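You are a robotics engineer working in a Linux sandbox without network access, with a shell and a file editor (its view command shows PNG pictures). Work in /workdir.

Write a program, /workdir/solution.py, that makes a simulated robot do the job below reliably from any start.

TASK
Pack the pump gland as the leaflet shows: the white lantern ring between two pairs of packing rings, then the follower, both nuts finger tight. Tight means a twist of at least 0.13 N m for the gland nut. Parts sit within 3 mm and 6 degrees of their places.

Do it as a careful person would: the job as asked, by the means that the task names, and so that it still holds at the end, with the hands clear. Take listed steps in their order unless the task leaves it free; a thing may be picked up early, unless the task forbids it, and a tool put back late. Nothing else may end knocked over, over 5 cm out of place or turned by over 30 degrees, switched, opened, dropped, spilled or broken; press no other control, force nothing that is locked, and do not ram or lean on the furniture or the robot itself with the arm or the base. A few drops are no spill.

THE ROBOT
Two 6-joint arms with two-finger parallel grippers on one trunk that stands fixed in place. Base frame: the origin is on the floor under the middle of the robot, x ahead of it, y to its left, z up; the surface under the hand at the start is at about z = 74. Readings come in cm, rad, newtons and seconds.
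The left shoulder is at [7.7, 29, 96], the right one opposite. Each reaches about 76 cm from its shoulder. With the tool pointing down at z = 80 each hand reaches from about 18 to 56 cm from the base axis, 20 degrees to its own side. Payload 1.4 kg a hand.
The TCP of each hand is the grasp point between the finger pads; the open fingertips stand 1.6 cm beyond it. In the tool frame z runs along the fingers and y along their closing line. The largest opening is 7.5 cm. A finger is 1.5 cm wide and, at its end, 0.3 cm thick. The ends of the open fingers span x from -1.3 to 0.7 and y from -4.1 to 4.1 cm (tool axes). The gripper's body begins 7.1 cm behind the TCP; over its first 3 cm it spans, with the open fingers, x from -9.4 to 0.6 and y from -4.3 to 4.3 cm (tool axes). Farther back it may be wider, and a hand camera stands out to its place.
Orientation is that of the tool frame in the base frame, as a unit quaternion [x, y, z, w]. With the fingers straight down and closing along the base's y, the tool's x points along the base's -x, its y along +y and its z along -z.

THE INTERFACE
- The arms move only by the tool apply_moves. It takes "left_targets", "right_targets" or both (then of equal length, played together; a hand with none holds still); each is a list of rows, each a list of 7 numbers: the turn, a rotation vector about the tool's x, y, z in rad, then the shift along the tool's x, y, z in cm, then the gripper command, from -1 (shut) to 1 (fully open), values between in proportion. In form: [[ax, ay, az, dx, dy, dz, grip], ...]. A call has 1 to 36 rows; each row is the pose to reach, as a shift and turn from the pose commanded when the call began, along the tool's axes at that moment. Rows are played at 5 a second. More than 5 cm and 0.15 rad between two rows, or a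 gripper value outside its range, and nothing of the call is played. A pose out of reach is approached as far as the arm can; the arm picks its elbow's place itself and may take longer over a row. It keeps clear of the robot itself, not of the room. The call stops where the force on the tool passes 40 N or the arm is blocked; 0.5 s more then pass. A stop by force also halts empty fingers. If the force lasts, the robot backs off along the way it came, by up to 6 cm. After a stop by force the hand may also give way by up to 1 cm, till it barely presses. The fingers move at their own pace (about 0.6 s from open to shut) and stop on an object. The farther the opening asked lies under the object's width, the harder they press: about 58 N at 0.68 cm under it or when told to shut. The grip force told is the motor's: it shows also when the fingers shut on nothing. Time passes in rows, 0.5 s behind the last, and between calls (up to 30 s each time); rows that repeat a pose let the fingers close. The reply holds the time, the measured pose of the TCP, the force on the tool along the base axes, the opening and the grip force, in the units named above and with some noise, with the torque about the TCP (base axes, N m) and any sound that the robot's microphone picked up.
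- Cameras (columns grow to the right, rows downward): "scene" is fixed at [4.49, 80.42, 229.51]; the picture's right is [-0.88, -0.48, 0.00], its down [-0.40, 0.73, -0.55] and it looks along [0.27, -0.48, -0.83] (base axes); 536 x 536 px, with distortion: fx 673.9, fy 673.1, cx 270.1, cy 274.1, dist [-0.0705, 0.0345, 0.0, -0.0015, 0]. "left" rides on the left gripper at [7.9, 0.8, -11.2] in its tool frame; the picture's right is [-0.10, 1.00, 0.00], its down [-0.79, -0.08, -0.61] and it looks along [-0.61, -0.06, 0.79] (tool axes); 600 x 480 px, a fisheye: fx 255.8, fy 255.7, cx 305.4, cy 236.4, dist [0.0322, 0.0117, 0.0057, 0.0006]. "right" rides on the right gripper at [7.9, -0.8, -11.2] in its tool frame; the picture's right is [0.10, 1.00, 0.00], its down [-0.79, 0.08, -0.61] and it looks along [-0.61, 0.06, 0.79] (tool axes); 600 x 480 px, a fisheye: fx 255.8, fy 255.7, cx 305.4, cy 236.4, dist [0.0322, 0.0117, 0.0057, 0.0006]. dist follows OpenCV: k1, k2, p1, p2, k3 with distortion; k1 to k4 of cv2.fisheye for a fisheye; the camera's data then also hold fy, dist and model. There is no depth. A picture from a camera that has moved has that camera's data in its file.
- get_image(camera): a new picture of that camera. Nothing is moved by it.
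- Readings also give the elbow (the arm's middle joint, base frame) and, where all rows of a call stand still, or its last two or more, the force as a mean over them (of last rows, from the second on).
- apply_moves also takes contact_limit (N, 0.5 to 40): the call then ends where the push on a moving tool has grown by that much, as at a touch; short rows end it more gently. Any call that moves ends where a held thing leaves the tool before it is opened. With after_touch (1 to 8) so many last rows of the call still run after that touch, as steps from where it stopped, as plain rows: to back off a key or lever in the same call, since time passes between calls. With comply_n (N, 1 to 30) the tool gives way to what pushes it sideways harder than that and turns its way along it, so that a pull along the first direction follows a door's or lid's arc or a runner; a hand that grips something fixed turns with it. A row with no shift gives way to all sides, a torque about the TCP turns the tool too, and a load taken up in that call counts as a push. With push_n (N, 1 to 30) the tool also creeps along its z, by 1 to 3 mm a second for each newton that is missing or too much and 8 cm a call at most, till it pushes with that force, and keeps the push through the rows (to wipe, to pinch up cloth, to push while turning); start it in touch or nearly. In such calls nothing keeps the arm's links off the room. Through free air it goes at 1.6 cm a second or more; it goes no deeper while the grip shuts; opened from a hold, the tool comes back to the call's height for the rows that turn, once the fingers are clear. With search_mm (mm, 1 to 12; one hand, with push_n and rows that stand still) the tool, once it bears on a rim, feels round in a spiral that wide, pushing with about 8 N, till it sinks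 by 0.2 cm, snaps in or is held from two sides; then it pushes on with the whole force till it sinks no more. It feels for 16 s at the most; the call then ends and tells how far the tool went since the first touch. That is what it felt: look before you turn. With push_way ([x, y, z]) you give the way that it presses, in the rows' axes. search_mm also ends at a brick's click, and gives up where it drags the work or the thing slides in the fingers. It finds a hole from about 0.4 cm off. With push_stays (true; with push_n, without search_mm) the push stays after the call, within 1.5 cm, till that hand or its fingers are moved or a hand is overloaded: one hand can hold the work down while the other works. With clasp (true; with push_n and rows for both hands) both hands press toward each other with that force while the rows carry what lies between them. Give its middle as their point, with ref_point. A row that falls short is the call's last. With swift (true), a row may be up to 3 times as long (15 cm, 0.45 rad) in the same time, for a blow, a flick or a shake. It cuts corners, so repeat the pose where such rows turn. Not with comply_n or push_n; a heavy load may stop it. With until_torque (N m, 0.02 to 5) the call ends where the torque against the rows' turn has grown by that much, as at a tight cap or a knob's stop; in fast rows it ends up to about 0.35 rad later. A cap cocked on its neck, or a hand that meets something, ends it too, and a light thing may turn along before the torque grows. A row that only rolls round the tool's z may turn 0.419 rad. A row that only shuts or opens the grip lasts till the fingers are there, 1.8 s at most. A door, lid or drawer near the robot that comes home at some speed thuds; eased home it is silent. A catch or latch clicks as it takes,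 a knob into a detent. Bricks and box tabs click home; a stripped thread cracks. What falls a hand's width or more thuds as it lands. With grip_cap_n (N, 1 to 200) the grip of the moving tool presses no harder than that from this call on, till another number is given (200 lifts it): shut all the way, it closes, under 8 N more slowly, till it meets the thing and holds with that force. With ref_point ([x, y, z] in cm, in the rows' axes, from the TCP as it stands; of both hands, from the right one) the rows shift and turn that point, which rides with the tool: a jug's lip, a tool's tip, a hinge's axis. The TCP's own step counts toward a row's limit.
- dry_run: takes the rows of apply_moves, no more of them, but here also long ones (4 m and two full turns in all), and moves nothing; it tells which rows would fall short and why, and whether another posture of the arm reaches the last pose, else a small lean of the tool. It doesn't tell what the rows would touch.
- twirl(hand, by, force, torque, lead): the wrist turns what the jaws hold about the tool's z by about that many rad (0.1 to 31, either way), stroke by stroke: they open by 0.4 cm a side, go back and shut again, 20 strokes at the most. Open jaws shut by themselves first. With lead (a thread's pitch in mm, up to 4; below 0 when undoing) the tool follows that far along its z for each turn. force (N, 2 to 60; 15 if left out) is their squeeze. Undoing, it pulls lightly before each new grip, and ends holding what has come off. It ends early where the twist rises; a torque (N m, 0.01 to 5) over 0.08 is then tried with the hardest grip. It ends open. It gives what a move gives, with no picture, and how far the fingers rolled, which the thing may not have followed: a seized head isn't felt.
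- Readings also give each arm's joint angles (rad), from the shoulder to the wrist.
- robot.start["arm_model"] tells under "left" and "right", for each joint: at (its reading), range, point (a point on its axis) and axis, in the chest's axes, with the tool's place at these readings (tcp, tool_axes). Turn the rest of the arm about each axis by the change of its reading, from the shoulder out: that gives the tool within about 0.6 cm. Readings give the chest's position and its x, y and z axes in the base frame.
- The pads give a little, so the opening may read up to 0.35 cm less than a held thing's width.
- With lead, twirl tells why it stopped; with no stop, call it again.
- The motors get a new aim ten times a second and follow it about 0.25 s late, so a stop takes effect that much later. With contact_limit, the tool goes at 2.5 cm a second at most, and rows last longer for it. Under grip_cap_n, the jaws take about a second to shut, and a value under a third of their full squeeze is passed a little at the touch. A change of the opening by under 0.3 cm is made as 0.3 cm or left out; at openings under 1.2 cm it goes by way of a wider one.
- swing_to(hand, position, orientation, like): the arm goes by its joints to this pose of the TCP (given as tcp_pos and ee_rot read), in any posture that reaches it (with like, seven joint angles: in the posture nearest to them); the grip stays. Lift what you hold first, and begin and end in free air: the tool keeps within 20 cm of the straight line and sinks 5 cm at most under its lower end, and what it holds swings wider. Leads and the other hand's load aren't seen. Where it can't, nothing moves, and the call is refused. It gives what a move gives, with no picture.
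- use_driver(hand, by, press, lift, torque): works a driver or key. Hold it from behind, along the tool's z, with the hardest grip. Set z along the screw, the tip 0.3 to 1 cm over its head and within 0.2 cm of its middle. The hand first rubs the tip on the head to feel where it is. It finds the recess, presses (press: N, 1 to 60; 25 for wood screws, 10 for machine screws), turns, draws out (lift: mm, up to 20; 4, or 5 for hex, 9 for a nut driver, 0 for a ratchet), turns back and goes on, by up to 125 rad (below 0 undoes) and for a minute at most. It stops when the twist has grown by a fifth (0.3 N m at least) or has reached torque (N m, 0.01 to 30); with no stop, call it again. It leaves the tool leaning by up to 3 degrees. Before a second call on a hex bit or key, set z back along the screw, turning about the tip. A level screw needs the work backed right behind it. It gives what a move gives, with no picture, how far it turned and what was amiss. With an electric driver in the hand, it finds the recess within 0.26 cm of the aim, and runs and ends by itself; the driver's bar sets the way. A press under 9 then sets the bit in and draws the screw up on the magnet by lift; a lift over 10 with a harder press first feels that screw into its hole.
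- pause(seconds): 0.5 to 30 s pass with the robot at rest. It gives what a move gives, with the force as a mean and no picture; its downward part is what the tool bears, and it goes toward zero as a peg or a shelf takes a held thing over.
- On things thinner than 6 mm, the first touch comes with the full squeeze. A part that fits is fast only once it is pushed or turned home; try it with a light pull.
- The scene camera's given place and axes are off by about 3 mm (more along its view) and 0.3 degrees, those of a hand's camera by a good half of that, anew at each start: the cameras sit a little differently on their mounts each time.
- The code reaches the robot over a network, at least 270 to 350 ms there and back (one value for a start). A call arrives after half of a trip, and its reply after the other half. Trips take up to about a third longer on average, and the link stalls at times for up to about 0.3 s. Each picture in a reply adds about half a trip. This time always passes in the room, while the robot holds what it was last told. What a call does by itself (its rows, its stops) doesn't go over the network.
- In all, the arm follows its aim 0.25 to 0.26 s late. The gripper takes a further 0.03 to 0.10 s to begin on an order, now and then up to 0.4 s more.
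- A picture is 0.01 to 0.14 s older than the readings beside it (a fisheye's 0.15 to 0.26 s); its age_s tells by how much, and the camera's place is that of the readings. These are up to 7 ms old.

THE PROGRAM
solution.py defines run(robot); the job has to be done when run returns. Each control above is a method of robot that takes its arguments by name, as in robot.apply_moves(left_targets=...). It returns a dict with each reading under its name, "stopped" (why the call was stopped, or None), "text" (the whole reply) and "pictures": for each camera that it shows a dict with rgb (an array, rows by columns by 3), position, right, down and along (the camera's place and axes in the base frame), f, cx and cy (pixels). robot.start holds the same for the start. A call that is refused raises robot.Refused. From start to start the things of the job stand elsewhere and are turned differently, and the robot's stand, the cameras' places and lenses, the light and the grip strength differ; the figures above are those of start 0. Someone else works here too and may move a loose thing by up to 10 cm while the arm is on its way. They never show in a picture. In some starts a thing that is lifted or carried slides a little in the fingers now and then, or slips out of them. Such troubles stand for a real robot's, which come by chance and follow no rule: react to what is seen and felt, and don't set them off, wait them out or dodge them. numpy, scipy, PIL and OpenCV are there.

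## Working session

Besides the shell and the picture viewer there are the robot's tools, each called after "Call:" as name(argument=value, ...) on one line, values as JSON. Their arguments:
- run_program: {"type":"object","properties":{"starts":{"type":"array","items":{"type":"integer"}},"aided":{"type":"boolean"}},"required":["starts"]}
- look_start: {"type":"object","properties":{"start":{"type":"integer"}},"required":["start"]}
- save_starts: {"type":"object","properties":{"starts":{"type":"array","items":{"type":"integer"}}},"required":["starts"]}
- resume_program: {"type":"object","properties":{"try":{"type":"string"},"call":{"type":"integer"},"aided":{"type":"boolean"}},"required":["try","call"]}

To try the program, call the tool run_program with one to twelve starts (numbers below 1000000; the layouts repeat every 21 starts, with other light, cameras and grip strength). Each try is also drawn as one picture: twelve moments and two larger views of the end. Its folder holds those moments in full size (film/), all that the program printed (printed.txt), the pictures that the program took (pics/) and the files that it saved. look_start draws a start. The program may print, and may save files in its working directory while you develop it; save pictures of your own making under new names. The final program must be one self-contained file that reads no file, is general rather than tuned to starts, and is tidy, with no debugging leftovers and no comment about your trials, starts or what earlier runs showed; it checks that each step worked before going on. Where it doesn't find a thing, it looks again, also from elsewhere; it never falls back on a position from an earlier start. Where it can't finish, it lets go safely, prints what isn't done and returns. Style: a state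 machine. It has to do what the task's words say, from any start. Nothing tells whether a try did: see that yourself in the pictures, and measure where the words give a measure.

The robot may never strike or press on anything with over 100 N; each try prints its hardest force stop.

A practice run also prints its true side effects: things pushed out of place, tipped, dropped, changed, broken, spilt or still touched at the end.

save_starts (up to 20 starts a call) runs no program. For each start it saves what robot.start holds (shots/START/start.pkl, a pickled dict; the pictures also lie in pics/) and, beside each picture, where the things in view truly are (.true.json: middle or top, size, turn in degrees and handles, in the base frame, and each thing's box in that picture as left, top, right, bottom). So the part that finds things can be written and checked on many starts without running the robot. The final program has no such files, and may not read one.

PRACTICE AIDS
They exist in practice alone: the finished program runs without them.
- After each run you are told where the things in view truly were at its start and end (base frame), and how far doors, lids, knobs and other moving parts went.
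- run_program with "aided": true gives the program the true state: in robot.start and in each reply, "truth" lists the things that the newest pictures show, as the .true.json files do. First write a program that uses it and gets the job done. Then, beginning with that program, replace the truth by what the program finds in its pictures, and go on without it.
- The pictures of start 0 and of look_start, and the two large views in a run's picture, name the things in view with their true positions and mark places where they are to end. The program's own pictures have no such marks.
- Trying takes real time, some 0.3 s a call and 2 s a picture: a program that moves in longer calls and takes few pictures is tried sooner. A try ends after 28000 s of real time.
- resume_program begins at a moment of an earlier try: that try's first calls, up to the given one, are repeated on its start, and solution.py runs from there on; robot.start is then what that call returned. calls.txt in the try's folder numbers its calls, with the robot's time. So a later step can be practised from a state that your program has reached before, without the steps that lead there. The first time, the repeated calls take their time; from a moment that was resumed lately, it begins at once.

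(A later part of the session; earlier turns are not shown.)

View /workdir/tmp/m.jpg

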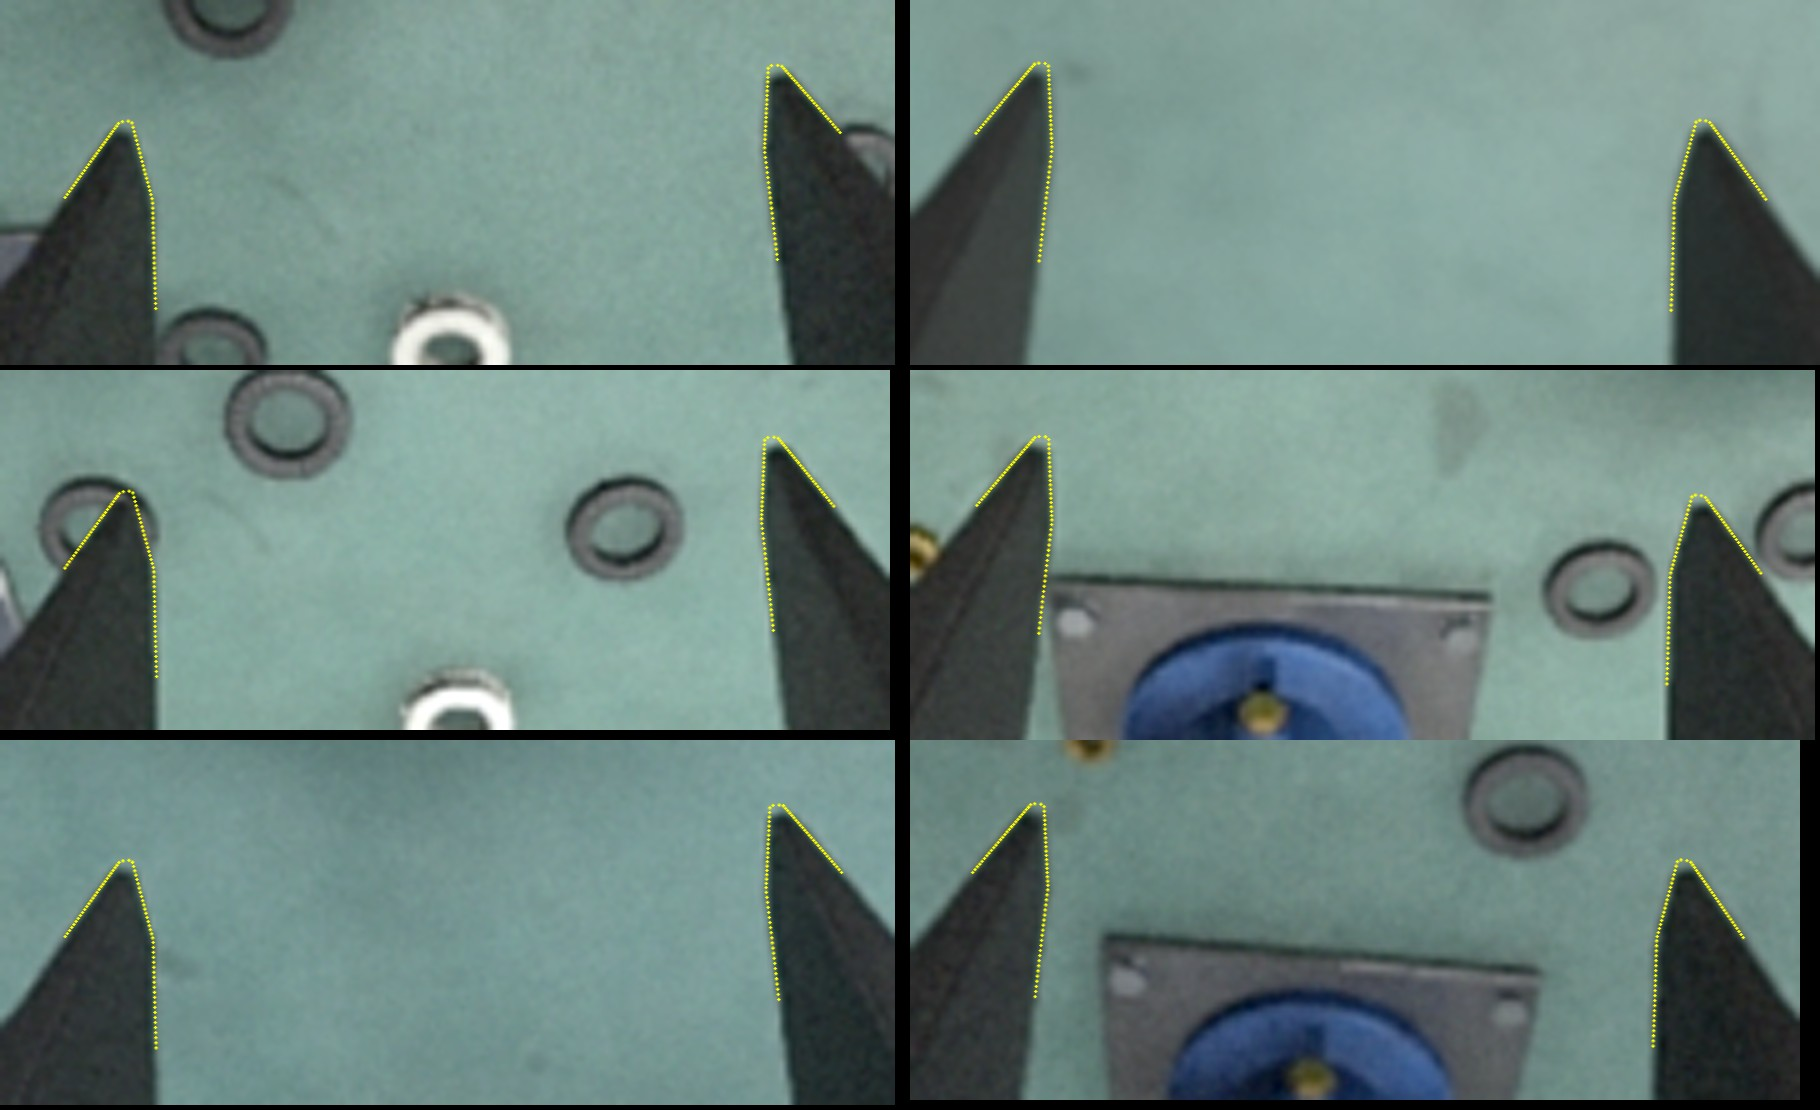

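```bash
cd /workdir && ls -la . src dev && cat src/a_geom.py src/b_fit.py
```

```text
.:
total 52
drwxr-xr-x  9 agent agent 4096 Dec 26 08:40 .
drwxr-xr-x 22 root  root  4096 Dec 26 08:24 ..
drwxr-xr-x  2 agent agent 4096 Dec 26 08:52 dev
drwxr-xr-x  2 agent agent 4096 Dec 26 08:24 pics
drwxr-xr-x  6 agent agent 4096 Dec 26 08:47 runs
drwxr-xr-x 22 agent agent 4096 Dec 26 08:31 shots
-rw-r--r--  1 agent agent 8600 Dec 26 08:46 solution.py
drwxr-xr-x  2 agent agent 4096 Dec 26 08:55 src
drwxr-xr-x  3 agent agent 4096 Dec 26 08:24 start0
drwxr-xr-x  2 agent agent 4096 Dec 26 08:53 tmp
-rw-r--r--  1 agent agent  921 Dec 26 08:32 tools_mont.py

dev:
total 36
drwxr-xr-x 2 agent agent 4096 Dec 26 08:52 .
drwxr-xr-x 9 agent agent 4096 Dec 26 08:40 ..
-rw-r--r-- 1 agent agent 1648 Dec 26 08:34 base0.py
-rw-r--r-- 1 agent agent 3124 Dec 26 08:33 geo.py
-rw-r--r-- 1 agent agent 1496 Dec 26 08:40 lib.py
-rw-r--r-- 1 agent agent  634 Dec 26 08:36 mont.py
-rw-r--r-- 1 agent agent 1524 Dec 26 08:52 refine.py
-rw-r--r-- 1 agent agent 1481 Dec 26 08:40 xb.py
-rw-r--r-- 1 agent agent  910 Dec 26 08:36 zoom.py

src:
total 32
drwxr-xr-x 2 agent agent  4096 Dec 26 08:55 .
drwxr-xr-x 9 agent agent  4096 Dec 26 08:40 ..
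-rw-r--r-- 1 agent agent  3347 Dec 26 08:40 a_geom.py
-rw-r--r-- 1 agent agent 11148 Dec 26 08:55 b_fit.py
-rw-r--r-- 1 agent agent  2829 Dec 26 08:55 b_models.py
-rw-r--r-- 1 agent agent  2294 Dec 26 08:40 c_kin.py
import cv2
import numpy as np
from scipy.spatial.transform import Rotation

# ------------------------------------------------------------------ geometry

UP = np.array([0.0, 0.0, 1.0])


def frame(shift=(0, 0, 0), turn=(0, 0, 0)):
    """A pose from a shift and a rotation vector."""
    pose = np.eye(4)
    pose[:3, :3] = Rotation.from_rotvec(np.array(turn, float)).as_matrix()
    pose[:3, 3] = shift
    return pose


def inverse(pose):
    return np.linalg.inv(pose)


def carry(pose, points):
    return np.asarray(points, float) @ pose[:3, :3].T + pose[:3, 3]


def turn_of(pose):
    return Rotation.from_matrix(pose[:3, :3]).as_rotvec()


def yaw_of(pose):
    return np.arctan2(pose[1, 0], pose[0, 0])


def wrap(angle, period=2 * np.pi):
    return (angle + period / 2) % period - period / 2


def unit(vectors):
    return vectors / (np.linalg.norm(vectors, axis=-1, keepdims=True) + 1e-12)


def shifted(pose, by):
    return frame(by) @ pose


def turned(pose, point, turn):
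    return frame(point, turn) @ frame(-np.asarray(point)) @ pose


class View:
    """One picture with its lens and the camera's pose as the robot reads it."""

    def __init__(self, picture):
        self.rgb = np.asarray(picture["rgb"], np.float32)
        axes = np.array([picture["right"], picture["down"], picture["along"]], float).T
        self.pose = frame(picture["position"], Rotation.from_matrix(axes).as_rotvec())
        self.focal = np.array([picture["f"], picture.get("fy", picture["f"])])
        self.centre = np.array([picture["cx"], picture["cy"]])
        self.dist = np.asarray(picture.get("dist", np.zeros(5)), float)
        self.fisheye = picture.get("model") == "fisheye"
        self.blocked = np.zeros(self.rgb.shape[:2], np.uint8)
        if self.fisheye:
            unlit = (cv2.blur(self.rgb.max(2), (5, 5)) < 8).astype(np.uint8)
            rows, columns = np.indices(unlit.shape)
            unlit[np.hypot(columns - self.centre[0], rows - self.centre[1]) < 1.1 * self.focal[0]] = 0
            self.blocked = cv2.dilate(unlit, np.ones((13, 13), np.uint8))

    def project(self, points):
        """Pixels of points given in the camera's frame."""
        k, xy, z = self.dist, points[..., :2], points[..., 2:]
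        if self.fisheye:
            r = np.linalg.norm(xy, axis=-1, keepdims=True) + 1e-9
            angle = np.minimum(np.arctan2(r, z), 1.6)
            a2 = angle ** 2
            flat = xy / r * angle * (1 + a2 * (k[0] + a2 * (k[1] + a2 * (k[2] + a2 * k[3]))))
        else:
            xy = np.clip(xy / np.maximum(z, 1e-3), -2, 2)
            r2 = (xy ** 2).sum(-1, keepdims=True)
            skew = k[[3, 2]]
            flat = xy * (1 + r2 * (k[0] + r2 * (k[1] + r2 * k[4])) + 2 * (xy @ skew)[..., None]) + r2 * skew
        return flat * self.focal + self.centre

    def sees(self, pixels):
        height, width = self.blocked.shape
        x, y = np.rint(pixels[..., 0]).astype(int), np.rint(pixels[..., 1]).astype(int)
        inside = (x > 2) & (y > 2) & (x < width - 3) & (y < height - 3)
        return inside & (self.blocked[y.clip(0, height - 1), x.clip(0, width - 1)] == 0)

    def sample(self, pixels):
        pixels = pixels.astype(np.float32)
        return cv2.remap(self.rgb, pixels[..., 0], pixels[..., 1], cv2.INTER_CUBIC,
                         borderMode=cv2.BORDER_REPLICATE)


# ------------------------------------------------- shapes and outline fitting

# Colour mixes that are higher inside an outline than outside it.
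BLUE = (-0.5, -0.5, 1.0)
NOT_GREEN = (0.8, -1.0, 0.2)
WARM = (1.0, -0.5, -0.5)
DARK = (-0.2, -0.2, -0.2)
LIGHT = (0.2, 0.2, 0.2)
ANY = (0.0, 0.0, 0.0)


class Prism:
    """The hull of some discs (x, y, radius) between two heights, with rounded rims.

    outline, crease and hole are the colour mixes of its silhouette, of its near upper rim and
    of its holes; None leaves that edge out of the fit.
    """

    def __init__(self, discs, bottom, top, outline=None, crease=None, holes=(), hole=None,
                 rounding=0.0, foot=True, step=0.3):
        self.discs = np.array(discs, float)
        self.bottom, self.top, self.rounding, self.foot = bottom, top, rounding, foot
        self.outline, self.crease, self.holes, self.hole = outline, crease, holes, hole
        self.step = step
        angles = np.linspace(0, 2 * np.pi, 721) + 1e-4
        self.directions = np.c_[np.cos(angles), np.sin(angles)]
        self.support = self.farthest(self.directions)
        self.rim, self.normals = self.spread(self.support)
        self.walls = self.directions[:-1:20]
        self.offsets = (self.support[:-1:20] * self.walls).sum(1) - 0.3 * rounding

    def farthest(self, directions):
        best = self.discs[np.argmax(directions @ self.discs[:, :2].T + self.discs[:, 2], 1)]
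        return best[:, :2] + best[:, 2:] * directions

    def spread(self, loop):
        """Evenly spaced points of a closed loop, with their outward normals."""
        along = np.r_[0, np.cumsum(np.linalg.norm(np.diff(loop, axis=0), axis=1))]
        count = max(12, int(along[-1] / self.step))
        marks = (np.arange(count) + 0.5) * along[-1] / count
        points = np.c_[np.interp(marks, along, loop[:, 0]), np.interp(marks, along, loop[:, 1])]
        piece = np.searchsorted(along, marks)
        way = unit(loop[piece] - loop[piece - 1])
        return points, np.c_[way[:, 1], -way[:, 0]]

    def grazing(self, rim, normals, eye):
        """Where sight lines graze the wall, and whether the wall faces the eye there."""
        facing = ((eye[:2] - rim) * normals).sum(1)
        front = facing > 0
        height = np.where(front, self.bottom + self.rounding, self.top - self.rounding)
        out = unit(np.c_[normals * np.maximum(eye[2] - height, 0.1)[:, None], -facing])
        return np.c_[rim - self.rounding * normals, height] + self.rounding * out, out, front

    def edges(self, eye):
        """(points, tangents, outward directions, colour mix) of each edge seen from the eye."""
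        def level(points, normals, out, keep, mix):
            tangents = np.c_[-normals[:, 1], normals[:, 0], np.zeros(len(normals))]
            return points[keep], tangents[keep], out[keep], mix

        def near_rim(rim, normals, front, mix):
            points = np.c_[rim - 0.3 * self.rounding * normals, np.full(len(rim), self.top - 0.3 * self.rounding)]
            return level(points, normals, np.c_[normals, -np.ones(len(rim))], front, mix)

        found = []
        points, out, front = self.grazing(self.rim, self.normals, eye)
        if self.outline:
            found.append(level(points, self.normals, out, ~front | self.foot, self.outline))
            heights = np.arange(self.bottom + self.rounding + 0.1, self.top - self.rounding, self.step)
            facing = ((eye[:2] - self.support) * self.directions).sum(1) > 0
            for i in np.flatnonzero(facing[1:] != facing[:-1]):
                ones = np.ones((len(heights), 1))
                found.append((np.c_[ones * self.support[i], heights], ones * UP,
                              ones * np.r_[self.directions[i], 0], self.outline))
        if self.crease:
            found.append(near_rim(self.rim, self.normals, front, self.crease))
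        for x, y, radius in self.holes if self.hole else ():
            rim, normals = self.spread((x, y) + radius * self.directions)
            points, out, front = self.grazing(rim, -normals, eye)
            if self.crease:
                found.append(near_rim(rim, -normals, front, self.hole))
                found.append(level(points, -normals, out, ~front, self.hole))
                continue
            for height, keep in ((self.top - 0.5 * self.rounding, front), (self.bottom + 0.5 * self.rounding, ~front)):
                share = (height - points[:, 2:]) / (eye[2] - points[:, 2:])
                mouth = points[:, :2] + share * (eye[:2] - points[:, :2])
                keep = keep & (np.linalg.norm(mouth - (x, y), axis=1) < radius)
                found.append(level(points, -normals, out, keep, self.hole))
        return found

    def hides(self, points, eye, margin):
        """Whether the sight lines from the points to the eye pass through the prism."""
        planes = np.r_[np.c_[self.walls, np.zeros(len(self.walls))], [UP, -UP]]
        room = np.r_[self.offsets, self.top, -self.bottom] + margin - points @ planes.T
        rate = (eye - points) @ planes.T
        share = room / np.where(np.abs(rate) < 1e-9, 1e-9, rate)
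        enter = np.where(rate < 0, share, 0).max(1)
        leave = np.where(rate >= 0, share, 1).min(1)
        return np.maximum(enter, 0.02) < leave


def visible_edges(view, shape, pose, screens=()):
    """The edge points of a shape at a pose (camera frame) that nothing hides."""
    eye = inverse(pose)[:3, 3]
    parts = [(p, t, o, np.tile(mix, (len(p), 1)), np.full(len(p), i))
             for i, prism in enumerate(shape) for p, t, o, mix in prism.edges(eye)]
    points, tangents, outs, mixes, owner = (np.concatenate(column) for column in zip(*parts))
    pixels = view.project(carry(pose, points))
    keep = view.sees(pixels)
    for i, prism in enumerate(shape):
        keep &= (owner == i) | ~prism.hides(points, eye, 0.03)
    for other, other_pose in screens:
        relative = inverse(other_pose) @ pose
        for prism in other:
            keep &= ~prism.hides(carry(relative, points), carry(relative, eye), 0.15)
    along = unit(view.project(carry(pose, points + 0.02 * tangents)) - pixels)
    across = np.c_[along[:, 1], -along[:, 0]]
    outward = view.project(carry(pose, points + 0.02 * outs)) - pixels
    across *= np.sign((across * outward).sum(1))[:, None]
    return points[keep], pixels[keep], across[keep], mixes[keep]


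def edge_strength(view, pixels, across, mixes, reach):
    """How strongly the picture steps at each half pixel across the edge points."""
    offsets = np.arange(-reach - 1, reach + 1.1, 0.5)
    line = pixels[:, None] + offsets[:, None] * across[:, None]
    aside = 0.8 * across[:, None, ::-1] * (1, -1)
    colours = (view.sample(line - aside) + view.sample(line) + view.sample(line + aside)) / 3
    steps = colours[:, :-4] - colours[:, 4:]
    strength = np.where(mixes.any(1)[:, None], (steps * mixes[:, None]).sum(2), 0.3 * np.linalg.norm(steps, axis=2))
    return offsets[2:-2], np.maximum(strength, 0) * view.sees(line[:, 2:-2])


def match_edges(view, pixels, across, mixes, reach):
    """The picture's edge near each point: its offset in pixels and a weight."""
    offsets, strength = edge_strength(view, pixels, across, mixes, reach)
    middle = strength[:, 1:-1]
    peaks = (middle >= strength[:, :-2]) & (middle > strength[:, 2:])
    merit = peaks * np.sqrt(middle) * np.exp(-0.5 * (offsets[1:-1] / (0.8 * reach)) ** 2)
    rows, best = np.arange(len(pixels)), merit.argmax(1) + 1
    before, at, after = (strength[rows, best + i] for i in (-1, 0, 1))
    fine = np.clip(0.5 * (before - after) / np.minimum(before - 2 * at + after, -1e-6), -1, 1)
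    return offsets[best] + 0.5 * fine, (merit.max(1) > 0) * np.clip((at - 2.5) / 8, 0, 1)


def edge_slopes(view, pose, points, across):
    """Pixels across each edge for a small shift and turn of the shape in its own frame."""
    base = view.project(carry(pose, points))
    slope = np.stack([((view.project(carry(pose, points + 1e-3 * axis)) - base) * across).sum(1)
                      for axis in np.eye(3)], 1) / 1e-3
    return np.c_[slope, np.cross(points, slope)]


def fit_shape(view, shape, guess, doubt, reaches=(6, 4, 3, 2, 2), screens=(), start=None):
    """Fits a shape's edges to the picture; poses are in the camera's frame.

    doubt holds the guess's standard errors: shifts in cm, then turns in rad, in the shape's frame.
    Gives the pose and the share of the visible edge points that the picture bears out.
    """
    pose = guess if start is None else start
    prior = np.diag(1 / np.square(doubt))
    for reach in reaches:
        points, pixels, across, mixes = visible_edges(view, shape, pose, screens)
        if len(points) < 8:
            return guess, 0.0
        offsets, weights = match_edges(view, pixels, across, mixes, reach)
        slopes = edge_slopes(view, pose, points, across)
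        drift = inverse(guess) @ pose
        drift = np.r_[drift[:3, 3], turn_of(drift)]
        step = np.zeros(6)
        for scale in (0.6 * reach, 0.4 * reach, 0.25 * reach, 0.2 * reach):
            trust = weights / (1 + ((offsets - slopes @ step) / scale) ** 2) / max(1.0, 0.4 * reach) ** 2
            step = np.linalg.solve(slopes.T @ (trust[:, None] * slopes) + prior,
                                   slopes.T @ (trust * offsets) - prior @ drift)
        pose = pose @ frame(step[:3], step[3:])
    return pose, float(np.mean((weights > 0.2) & (np.abs(offsets - slopes @ step) < 0.9)))


def search_shape(view, shape, guess, span, screens=()):
    """The guess, moved across the picture by up to span pixels to where the edges fit best."""
    _, pixels, across, mixes = visible_edges(view, shape, guess, screens)
    if len(pixels) < 8:
        return guess
    offsets, strength = edge_strength(view, pixels, across, mixes, int(1.5 * span) + 1)
    strength = cv2.blur(np.sqrt(np.minimum(strength, 30)), (5, 1))
    moves = np.mgrid[-span:span + 1, -span:span + 1].reshape(2, -1).T
    moves = moves[np.linalg.norm(moves, axis=1) <= span]
    columns = np.rint(2 * (moves @ across.T - offsets[0])).astype(int)
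    move = moves[strength[np.arange(len(pixels)), columns].mean(1).argmax()]
    middle = guess[:3, 3]
    slopes = (view.project(middle + 1e-3 * np.eye(3)) - view.project(middle)).T / 1e-3
    shift = np.linalg.pinv(slopes) @ move
    return frame(turn=np.cross(middle, shift) / (middle @ middle)) @ guess


class Wire:
    """Fixed edges, each a polyline with the direction that points out of the body."""

    def __init__(self, lines, mix, step):
        self.found = []
        for corners, out in lines:
            corners = np.array(corners, float)
            for a, b in zip(corners, corners[1:]):
                count = max(2, int(np.linalg.norm(b - a) / step))
                share = (np.arange(count)[:, None] + 0.5) / count
                self.found.append((a + share * (b - a), np.tile(unit(b - a), (count, 1)),
                                   np.tile(out, (count, 1)), mix))

    def edges(self, eye):
        return self.found

    def hides(self, points, eye, margin):
        return np.zeros(len(points), bool)
```

```bash
cd /workdir && cat src/b_models.py src/c_kin.py dev/lib.py dev/xb.py dev/mont.py dev/zoom.py
```

```text
# ------------------------------------------------------- the things of the job
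# Each shape has its origin in the middle of its foot; lengths are in cm.

STUD_Y, STUD_TOP, SHAFT_TOP, FLANGE_TOP = 4.8, 11.1, 11.57, 8.17

PUMP = [
    Prism([(x, y, 0) for x in (-6.91, 6.91) for y in (-8.43, 8.43)], 0, 0.8, NOT_GREEN, foot=False, step=0.8),
    Prism([(0, 0, 5.77)], 0.8, 2.21, BLUE, rounding=0.1, step=0.5),
    Prism([(0, 0, 3.2)], 2.21, 7.1),
    Prism([(-5, 0, 0.8), (-3, 0, 0.8)], 2.21, 5.7),
    Prism([(0, 0, 3.51), (0, 4.77, 1.32), (0, -4.77, 1.32)], 7.1, FLANGE_TOP, BLUE, BLUE,
          [(0, 0, 2.265)], BLUE, rounding=0.08, foot=False),
    Prism([(0, 0, 1.254)], 6.2, SHAFT_TOP, ANY, rounding=0.2, foot=False, step=0.2),
    Prism([(0, STUD_Y, 0.48)], FLANGE_TOP, STUD_TOP, ANY, rounding=0.12, step=0.2),
    Prism([(0, -STUD_Y, 0.48)], FLANGE_TOP, STUD_TOP, ANY, rounding=0.12, step=0.2),
]
PACKING = [Prism([(0, 0, 2.2)], 0, 1.0, DARK, None, [(0, 0, 1.31)], DARK, rounding=0.23, step=0.2)]
LANTERN = [
    Prism([(0, 0, 2.23)], 0.1, 1.4, LIGHT, rounding=0.1, step=0.2),
    Prism([(0, 0, 2.18)], 1.2, 1.4, None, LIGHT, [(0, 0, 1.26)], LIGHT, rounding=0.05, step=0.2),
]
FOLLOWER = [
    Prism([(0, 0, 2.09)], 0, 1.75, WARM, rounding=0.1, step=0.25),
    Prism([(0, 0, 2.66), (0, 4.68, 1.3), (0, -4.68, 1.3)], 1.75, 2.6, WARM, WARM,
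          [(0, 0, 1.27), (0, STUD_Y, 0.5), (0, -STUD_Y, 0.5)], WARM, rounding=0.08, step=0.25),
]
NUT = [Prism([(0.9 * np.cos(a), 0.9 * np.sin(a), 0.05) for a in np.arange(6) * np.pi / 3], 0.05, 0.95,
             WARM, ANY, [(0, 0, 0.51)], WARM, step=0.1)]

# A finger's cross-sections: z, least x, thickness. Its edge toward the camera is straight.
FINGER_X = 0.6
FINGER = [(1.6, -0.55, 0.15), (-1.0, -3.0, 0.6), (-3.4, -6.0, 1.7), (-4.6, -9.4, 2.0), (-6.5, -9.4, 2.4)]


def fingertips(opening):
    """The fingertips' outline as the hand's own camera sees it, in the tool's frame."""
    lines = []
    for side in (-1, 1):
        inner = side * opening / 2
        tip, end = (FINGER_X, inner, 1.6), (FINGER_X, inner + side * 0.15, 1.6)
        lines += [([end, (FINGER_X, inner + side * 0.45, 0.0)], (0, side, 0)),
                  ([tip, end], (0, 0, 1)),
                  ([tip, (-0.55, inner, 1.6), (-1.5, inner, 0.6)], (0, -side, 0))]
    return [Wire(lines, DARK, 0.06)]


def hand_blocks(opening):
    """The corners of convex blocks that make up the fingers and the gripper's body."""
    blocks = [[(x, y, z) for x in (FINGER_X, -9.4) for y in (-4.6, 0, 4.6) for z in (-6.3, -10)]]
    for side in (-1, 1):
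        for pair in zip(FINGER, FINGER[1:]):
            blocks.append([(x, side * (opening / 2 + y), z) for z, back, thick in pair
                           for x in (FINGER_X, back) for y in (0, thick)])
    return [np.array(block) for block in blocks]


# ---------------------------------------------------------------- kinematics

JOINTS = [0, 1, 3, 4, 5, 6]


def hand_pose(point, heading, lean):
    """The tool with its fingers down and leaning toward the heading, closing level across it."""
    return frame(point, heading * UP) @ frame(turn=(0, np.pi - lean, 0))


class Chain:
    """Forward and inverse kinematics of one arm."""

    def __init__(self, model, chest):
        self.home = np.array(model["at"])[JOINTS]
        self.low, self.high = np.array(model["range"])[JOINTS].T
        self.points = carry(chest, model["point"])[JOINTS]
        self.axes = unit(np.array(model["axis"])[JOINTS] @ chest[:3, :3].T)
        self.cross = [np.cross(np.eye(3), axis) for axis in self.axes]
        self.tool = chest @ frame(model["tcp"], Rotation.from_matrix(np.array(model["tool_axes"]).T).as_rotvec())

    def forward(self, angles):
        """The tool's pose and its Jacobian."""
        turn, shift, axes, points = np.eye(3), np.zeros(3), [], []
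        for angle, axis, point, cross in zip(angles - self.home, self.axes, self.points, self.cross):
            axes.append(turn @ axis)
            points.append(turn @ point + shift)
            turn = turn @ (np.eye(3) + np.sin(angle) * cross + (1 - np.cos(angle)) * cross @ cross)
            shift = points[-1] - turn @ point
        pose = np.eye(4)
        pose[:3, :3], pose[:3, 3] = turn, shift
        pose = pose @ self.tool
        return pose, np.c_[np.cross(axes, pose[:3, 3] - np.array(points)), axes].T

    def solve(self, target, seed=None):
        """Joint angles for a pose, and how far (about cm) they miss it."""
        angles = np.array(self.home if seed is None else seed)
        weights = np.array([1, 1, 1, 20, 20, 20])
        for _ in range(40):
            pose, jacobian = self.forward(angles)
            error = weights * np.r_[target[:3, 3] - pose[:3, 3], turn_of(target @ inverse(pose))]
            if np.linalg.norm(error) < 1e-3:
                break
            jacobian = jacobian * weights[:, None]
            step = jacobian.T @ np.linalg.solve(jacobian @ jacobian.T + 0.3 * np.eye(6), error)
            angles = np.clip(angles + step / max(1, np.abs(step).max() / 0.4), self.low, self.high)
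        return angles, np.linalg.norm(error)
import glob,json,pickle,sys,os
for _f in sorted(glob.glob('/workdir/src/*.py')): exec(compile(open(_f).read(),_f,'exec'))
np.set_printoptions(precision=2,suppress=True,linewidth=200)
def ld(s): return pickle.load(open(f'/workdir/shots/{s}/start.pkl','rb'))
def loadpic(f):
    p=json.load(open(f+'.json'));p['rgb']=cv2.imread(f+'.png')[...,::-1];return p
def draw(view,items,sc=4,pad=12,box=None,gam=0.75):
    P=[visible_edges(view,it[0],it[1],it[2] if len(it)>2 else ())[1] for it in items]
    A=np.concatenate(P);h,w=view.rgb.shape[:2]
    if box is None:
        a,b=np.maximum(A.min(0)-pad,0).astype(int);c,d=np.minimum(A.max(0)+pad,(w,h)).astype(int)
    else: a,b,c,d=box
    im=(255*(view.rgb[b:d,a:c,::-1]/255)**gam).astype(np.uint8)
    im=cv2.resize(im,None,fx=sc,fy=sc,interpolation=cv2.INTER_CUBIC)
    for p,col in zip(P,[(0,255,255),(0,0,255),(255,0,255),(0,255,0)]*5):
        for u in p: cv2.circle(im,tuple(np.rint((u-(a,b)+.5)*sc*16-8).astype(int)),16,col,-1,cv2.LINE_AA,4)
    return im
def tile(ims,cols,out,labels=None):
    H=max(i.shape[0] for i in ims);W=max(i.shape[1] for i in ims)
    ims=[np.pad(i,((0,H-i.shape[0]),(0,W-i.shape[1]),(0,0))) for i in ims]
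    if labels:
        for i,l in zip(ims,labels): cv2.putText(i,str(l),(4,16),0,.55,(0,255,255),1)
    while len(ims)%cols: ims.append(np.zeros_like(ims[0]))
    cv2.imwrite(out,np.vstack([np.hstack(ims[i:i+cols]) for i in range(0,len(ims),cols)]),[cv2.IMWRITE_JPEG_QUALITY,90] if out.endswith('jpg') else [])

import pickle,time
np.set_printoptions(precision=2,suppress=True,linewidth=200)
D=np.radians
class B:
    def __init__(s,robot):
        s.r=robot;s.st=robot.start;s.g={'left':1,'right':1};s.log=[]
        ch=frame(s.st['chest position'])
        s.ch={h:Chain(s.st['arm_model'][h],ch) for h in s.g}
        s.cmd={h:s.pose(h) for h in s.g}
    def pose(s,h): return frame(s.st[h+'_tcp_pos'],Rotation.from_quat(s.st[h+'_ee_rot']).as_rotvec())
    def q(s,h): return np.array(s.st[h+'_joint angles'])[JOINTS]
    def play(s,h,poses,tag='',**kw):
        rows=[]
        for P in poses:
            d=inverse(s.cmd[h])@P;rows.append([float(v) for v in (*turn_of(d),*d[:3,3],s.g[h])])
        rep=s.r.apply_moves(**{h+'_targets':rows},**kw);s.st=rep;s.cmd[h]=poses[-1]
        s.log.append(dict(tag=tag,h=h,cmd=poses[-1],qc=s.ch[h].solve(poses[-1],s.q(h))[0],rep=rep))
        if rep['stopped']: print('STOP',rep['text'])
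        return rep
    def move(s,h,P,g=None,step=2.5,rstep=0.1,hold=1,**kw):
        if g is not None: s.g[h]=g
        d=inverse(s.cmd[h])@P;w=turn_of(d)
        n=int(min(36-hold,max(1,np.ceil(max(np.linalg.norm(d[:3,3])/step,np.linalg.norm(w)/rstep)))))
        return s.play(h,[s.cmd[h]@frame(d[:3,3]*k/n,w*k/n) for k in list(range(1,n+1))+[n]*hold],**kw)
    def look(s,c,tag='look'):
        rep=s.r.get_image(camera=c);s.log.append(dict(tag=tag,h=c,rep={**s.st,**rep}));return rep['pictures'][c]
    def save(s): pickle.dump(s.log,open('log.pkl','wb'))
import sys,cv2,numpy as np
out=sys.argv[1];cols=int(sys.argv[2]);sc=float(sys.argv[3]);crop=sys.argv[4];fs=sys.argv[5:]
ims=[]
for f in fs:
    im=cv2.imread(f)
    if crop!='-':
        a,b,c,d=map(int,crop.split(','));im=im[b:d,a:c]
    im=cv2.resize(im,None,fx=sc,fy=sc,interpolation=cv2.INTER_CUBIC if sc>1 else cv2.INTER_AREA)
    if ims and im.shape!=ims[0].shape: im=cv2.resize(im,ims[0].shape[1::-1])
    cv2.putText(im,f.split('/')[-1][:-4],(5,18),0,.6,(0,255,255),1);ims.append(im)
while len(ims)%cols: ims.append(np.zeros_like(ims[0]))
cv2.imwrite(out,np.vstack([np.hstack(ims[i:i+cols]) for i in range(0,len(ims),cols)]))
import sys,cv2,numpy as np
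def zoom(im,a,b,c,d,sc,grid=20,gam=1.0):
    im=im[b:d,a:c]
    im=(255*(im/255.)**gam).astype(np.uint8)
    im=cv2.resize(im,None,fx=sc,fy=sc,interpolation=cv2.INTER_CUBIC)
    if grid:
      for x in range((a//grid+1)*grid,c,grid):
        X=int((x-a+.5)*sc); cv2.putText(im,str(x),(X-12,12),0,.4,(0,255,255),1)
        for y in range((b//grid+1)*grid,d,grid):
            Y=int((y-b+.5)*sc); cv2.circle(im,(X,Y),1,(0,255,255),-1)
      for y in range((b//grid+1)*grid,d,grid):
        cv2.putText(im,str(y),(0,int((y-b+.5)*sc)+4),0,.4,(0,255,255),1)
    return im
if __name__=='__main__':
    out=sys.argv[1];sc=float(sys.argv[2]);ims=[]
    for s in sys.argv[3:]:
        f,c=s.split(':');ims.append(zoom(cv2.imread(f),*map(int,c.split(',')),sc,gam=0.75))
    H=max(i.shape[0] for i in ims)
    cv2.imwrite(out,np.hstack([np.pad(i,((0,H-i.shape[0]),(0,0),(0,0))) for i in ims]))
```

View /workdir/start0/pics/000_scene.png

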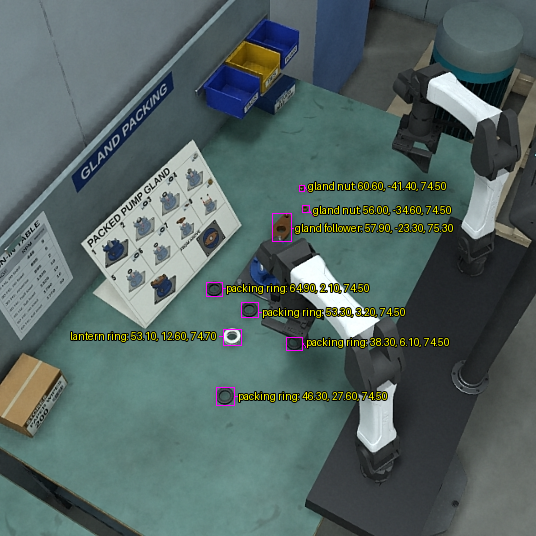

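```bash
cd /workdir && ls runs/003_start6/pics runs/004_start6/pics | head -80; cat runs/004_start6/calls.txt | head -20; cat > tmp/l.py <<'E'
exec(open('dev/lib.py').read())
for s in range(20):
    T={}
    for f in glob.glob(f'shots/{s}/pics/*.true.json'):
        for t in json.load(open(f)) if isinstance(json.load(open(f)),list) else json.load(open(f))['things']:
            T[(t['name'],tuple(np.round(t.get('middle',t.get('top')),0)))]=t
    print(s,' | '.join(f"{k[0].split()[-1][:3] if k[0][0]=='g' else k[0][:3]} {k[1][0]:.0f},{k[1][1]:.0f}"+(f" y{t.get('turn')}" if 'foll' in k[0] else '') for k,t in sorted(T.items())))
print(json.load(open(f)))
E
python tmp/l.py
```

```text
runs/003_start6/pics:
000_left.json
000_left.png
000_right.json
000_right.png
000_scene.json
000_scene.png
005_right.json
005_right.png
009_right.json
009_right.png
012_right.json
012_right.png
016_right.json
016_right.png
020_right.json
020_right.png
024_right.json
024_right.png
028_right.json
028_right.png
029_scene.json
029_scene.png
031_right.json
031_right.png
034_right.json
034_right.png
039_left.json
039_left.png
043_left.json
043_left.png
046_left.json
046_left.png
050_left.json
050_left.png
051_scene.json
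051_scene.png

runs/004_start6/pics:
000_left.json
000_left.png
000_right.json
000_right.png
000_scene.json
000_scene.png
013_right.json
013_right.png
024_right.json
024_right.png
035_right.json
035_right.png
045_right.json
045_right.png
064_left.json
064_left.png
075_left.json
075_left.png
086_left.json
086_left.png
096_left.json
096_left.png
105_left.json
105_left.png
107_left.json
107_left.png
110_left.json
110_left.png
113_left.json
113_left.png
116_left.json
116_left.png
118_left.json
118_left.png
122_right.json
122_right.png
124_right.json
124_right.png
127_right.json
127_right.png
131_right.json
1 2.5 s apply_moves
2 6.2 s apply_moves
3 7.3 s apply_moves
4 8.4 s apply_moves
5 9.5 s apply_moves
6 10.6 s apply_moves
7 11.7 s apply_moves
8 12.8 s apply_moves
9 13.9 s apply_moves
10 15.0 s apply_moves
11 15.4 s get_image
12 16.6 s apply_moves
13 17.7 s apply_moves
14 18.8 s apply_moves
15 19.9 s apply_moves
16 21.0 s apply_moves
17 22.0 s apply_moves
18 23.1 s apply_moves
19 24.2 s apply_moves
20 24.6 s get_imageAttributeError: 'NoneType' object has no attribute 'rint'

The above exception was the direct cause of the following exception:

Traceback (most recent call last):
  File "/workdir/tmp/l.py", line 6, in <module>
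    T[(t['name'],tuple(np.round(t.get('middle',t.get('top')),0)))]=t
                       ~~~~~~~~^^^^^^^^^^^^^^^^^^^^^^^^^^^^^^^^
TypeError: loop of ufunc does not support argument 0 of type NoneType which has no callable rint method
```

```bash
cd /workdir && cat shots/6/pics/*scene*.true.json | head -c 1500; echo; ls shots/6/pics; python dev/mont.py tmp/m.png 3 0.8 - runs/003_start6/pics/0{05,12,20,28,34}_right.png runs/003_start6/pics/046_left.png
```

```text
{"time_s": 0.0, "things": [{"name": "packing ring", "centre": [47.7, 7.3, 74.5], "size": [4.4, 4.4, 1.0], "yaw": -102.0, "tilt": 0, "foot_top_z": [74.0, 75.0], "box": [190, 272, 215, 292]}, {"name": "packing ring", "centre": [41.2, 14.7, 74.5], "size": [4.4, 4.4, 1.0], "yaw": -90.0, "tilt": 0, "foot_top_z": [74.0, 75.0], "box": [142, 264, 164, 282]}, {"name": "lantern ring", "centre": [64.9, 16.8, 74.7], "size": [4.4, 4.4, 1.4], "yaw": -111.0, "tilt": 0, "foot_top_z": [74.0, 75.4], "box": [242, 210, 264, 229]}, {"name": "packing ring", "centre": [54.3, 11.1, 74.5], "size": [4.4, 4.4, 1.0], "yaw": -88.0, "tilt": 0, "foot_top_z": [74.0, 75.0], "box": [211, 246, 234, 266]}, {"name": "packing ring", "centre": [55.9, 23.1, 74.5], "size": [4.4, 4.4, 1.0], "yaw": -75.0, "tilt": 0, "foot_top_z": [74.0, 75.0], "box": [188, 210, 210, 227]}, {"name": "gland follower", "centre": [65.8, -26.2, 75.3], "size": [11.8, 5.2, 2.6], "yaw": -80.0, "tilt": 0, "foot_top_z": [74.0, 76.6], "box": [374, 329, 438, 379]}, {"name": "gland nut", "centre": [46.0, -33.7, 74.5], "size": [2.0, 1.7, 1.0], "yaw": -71.0, "tilt": 0, "foot_top_z": [74.0, 75.0], "box": [330, 451, 343, 466]}, {"name": "gland nut", "centre": [50.9, -34.4, 74.5], "size": [2.0, 1.7, 1.0], "yaw": -101.0, "tilt": 0, "foot_top_z": [74.0, 75.0], "box": [359, 437, 373, 452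]}]}
000_left.json
000_left.png
000_left.true.json
000_right.json
000_right.png
000_right.true.json
000_scene.json
000_scene.png
000_scene.true.json
```

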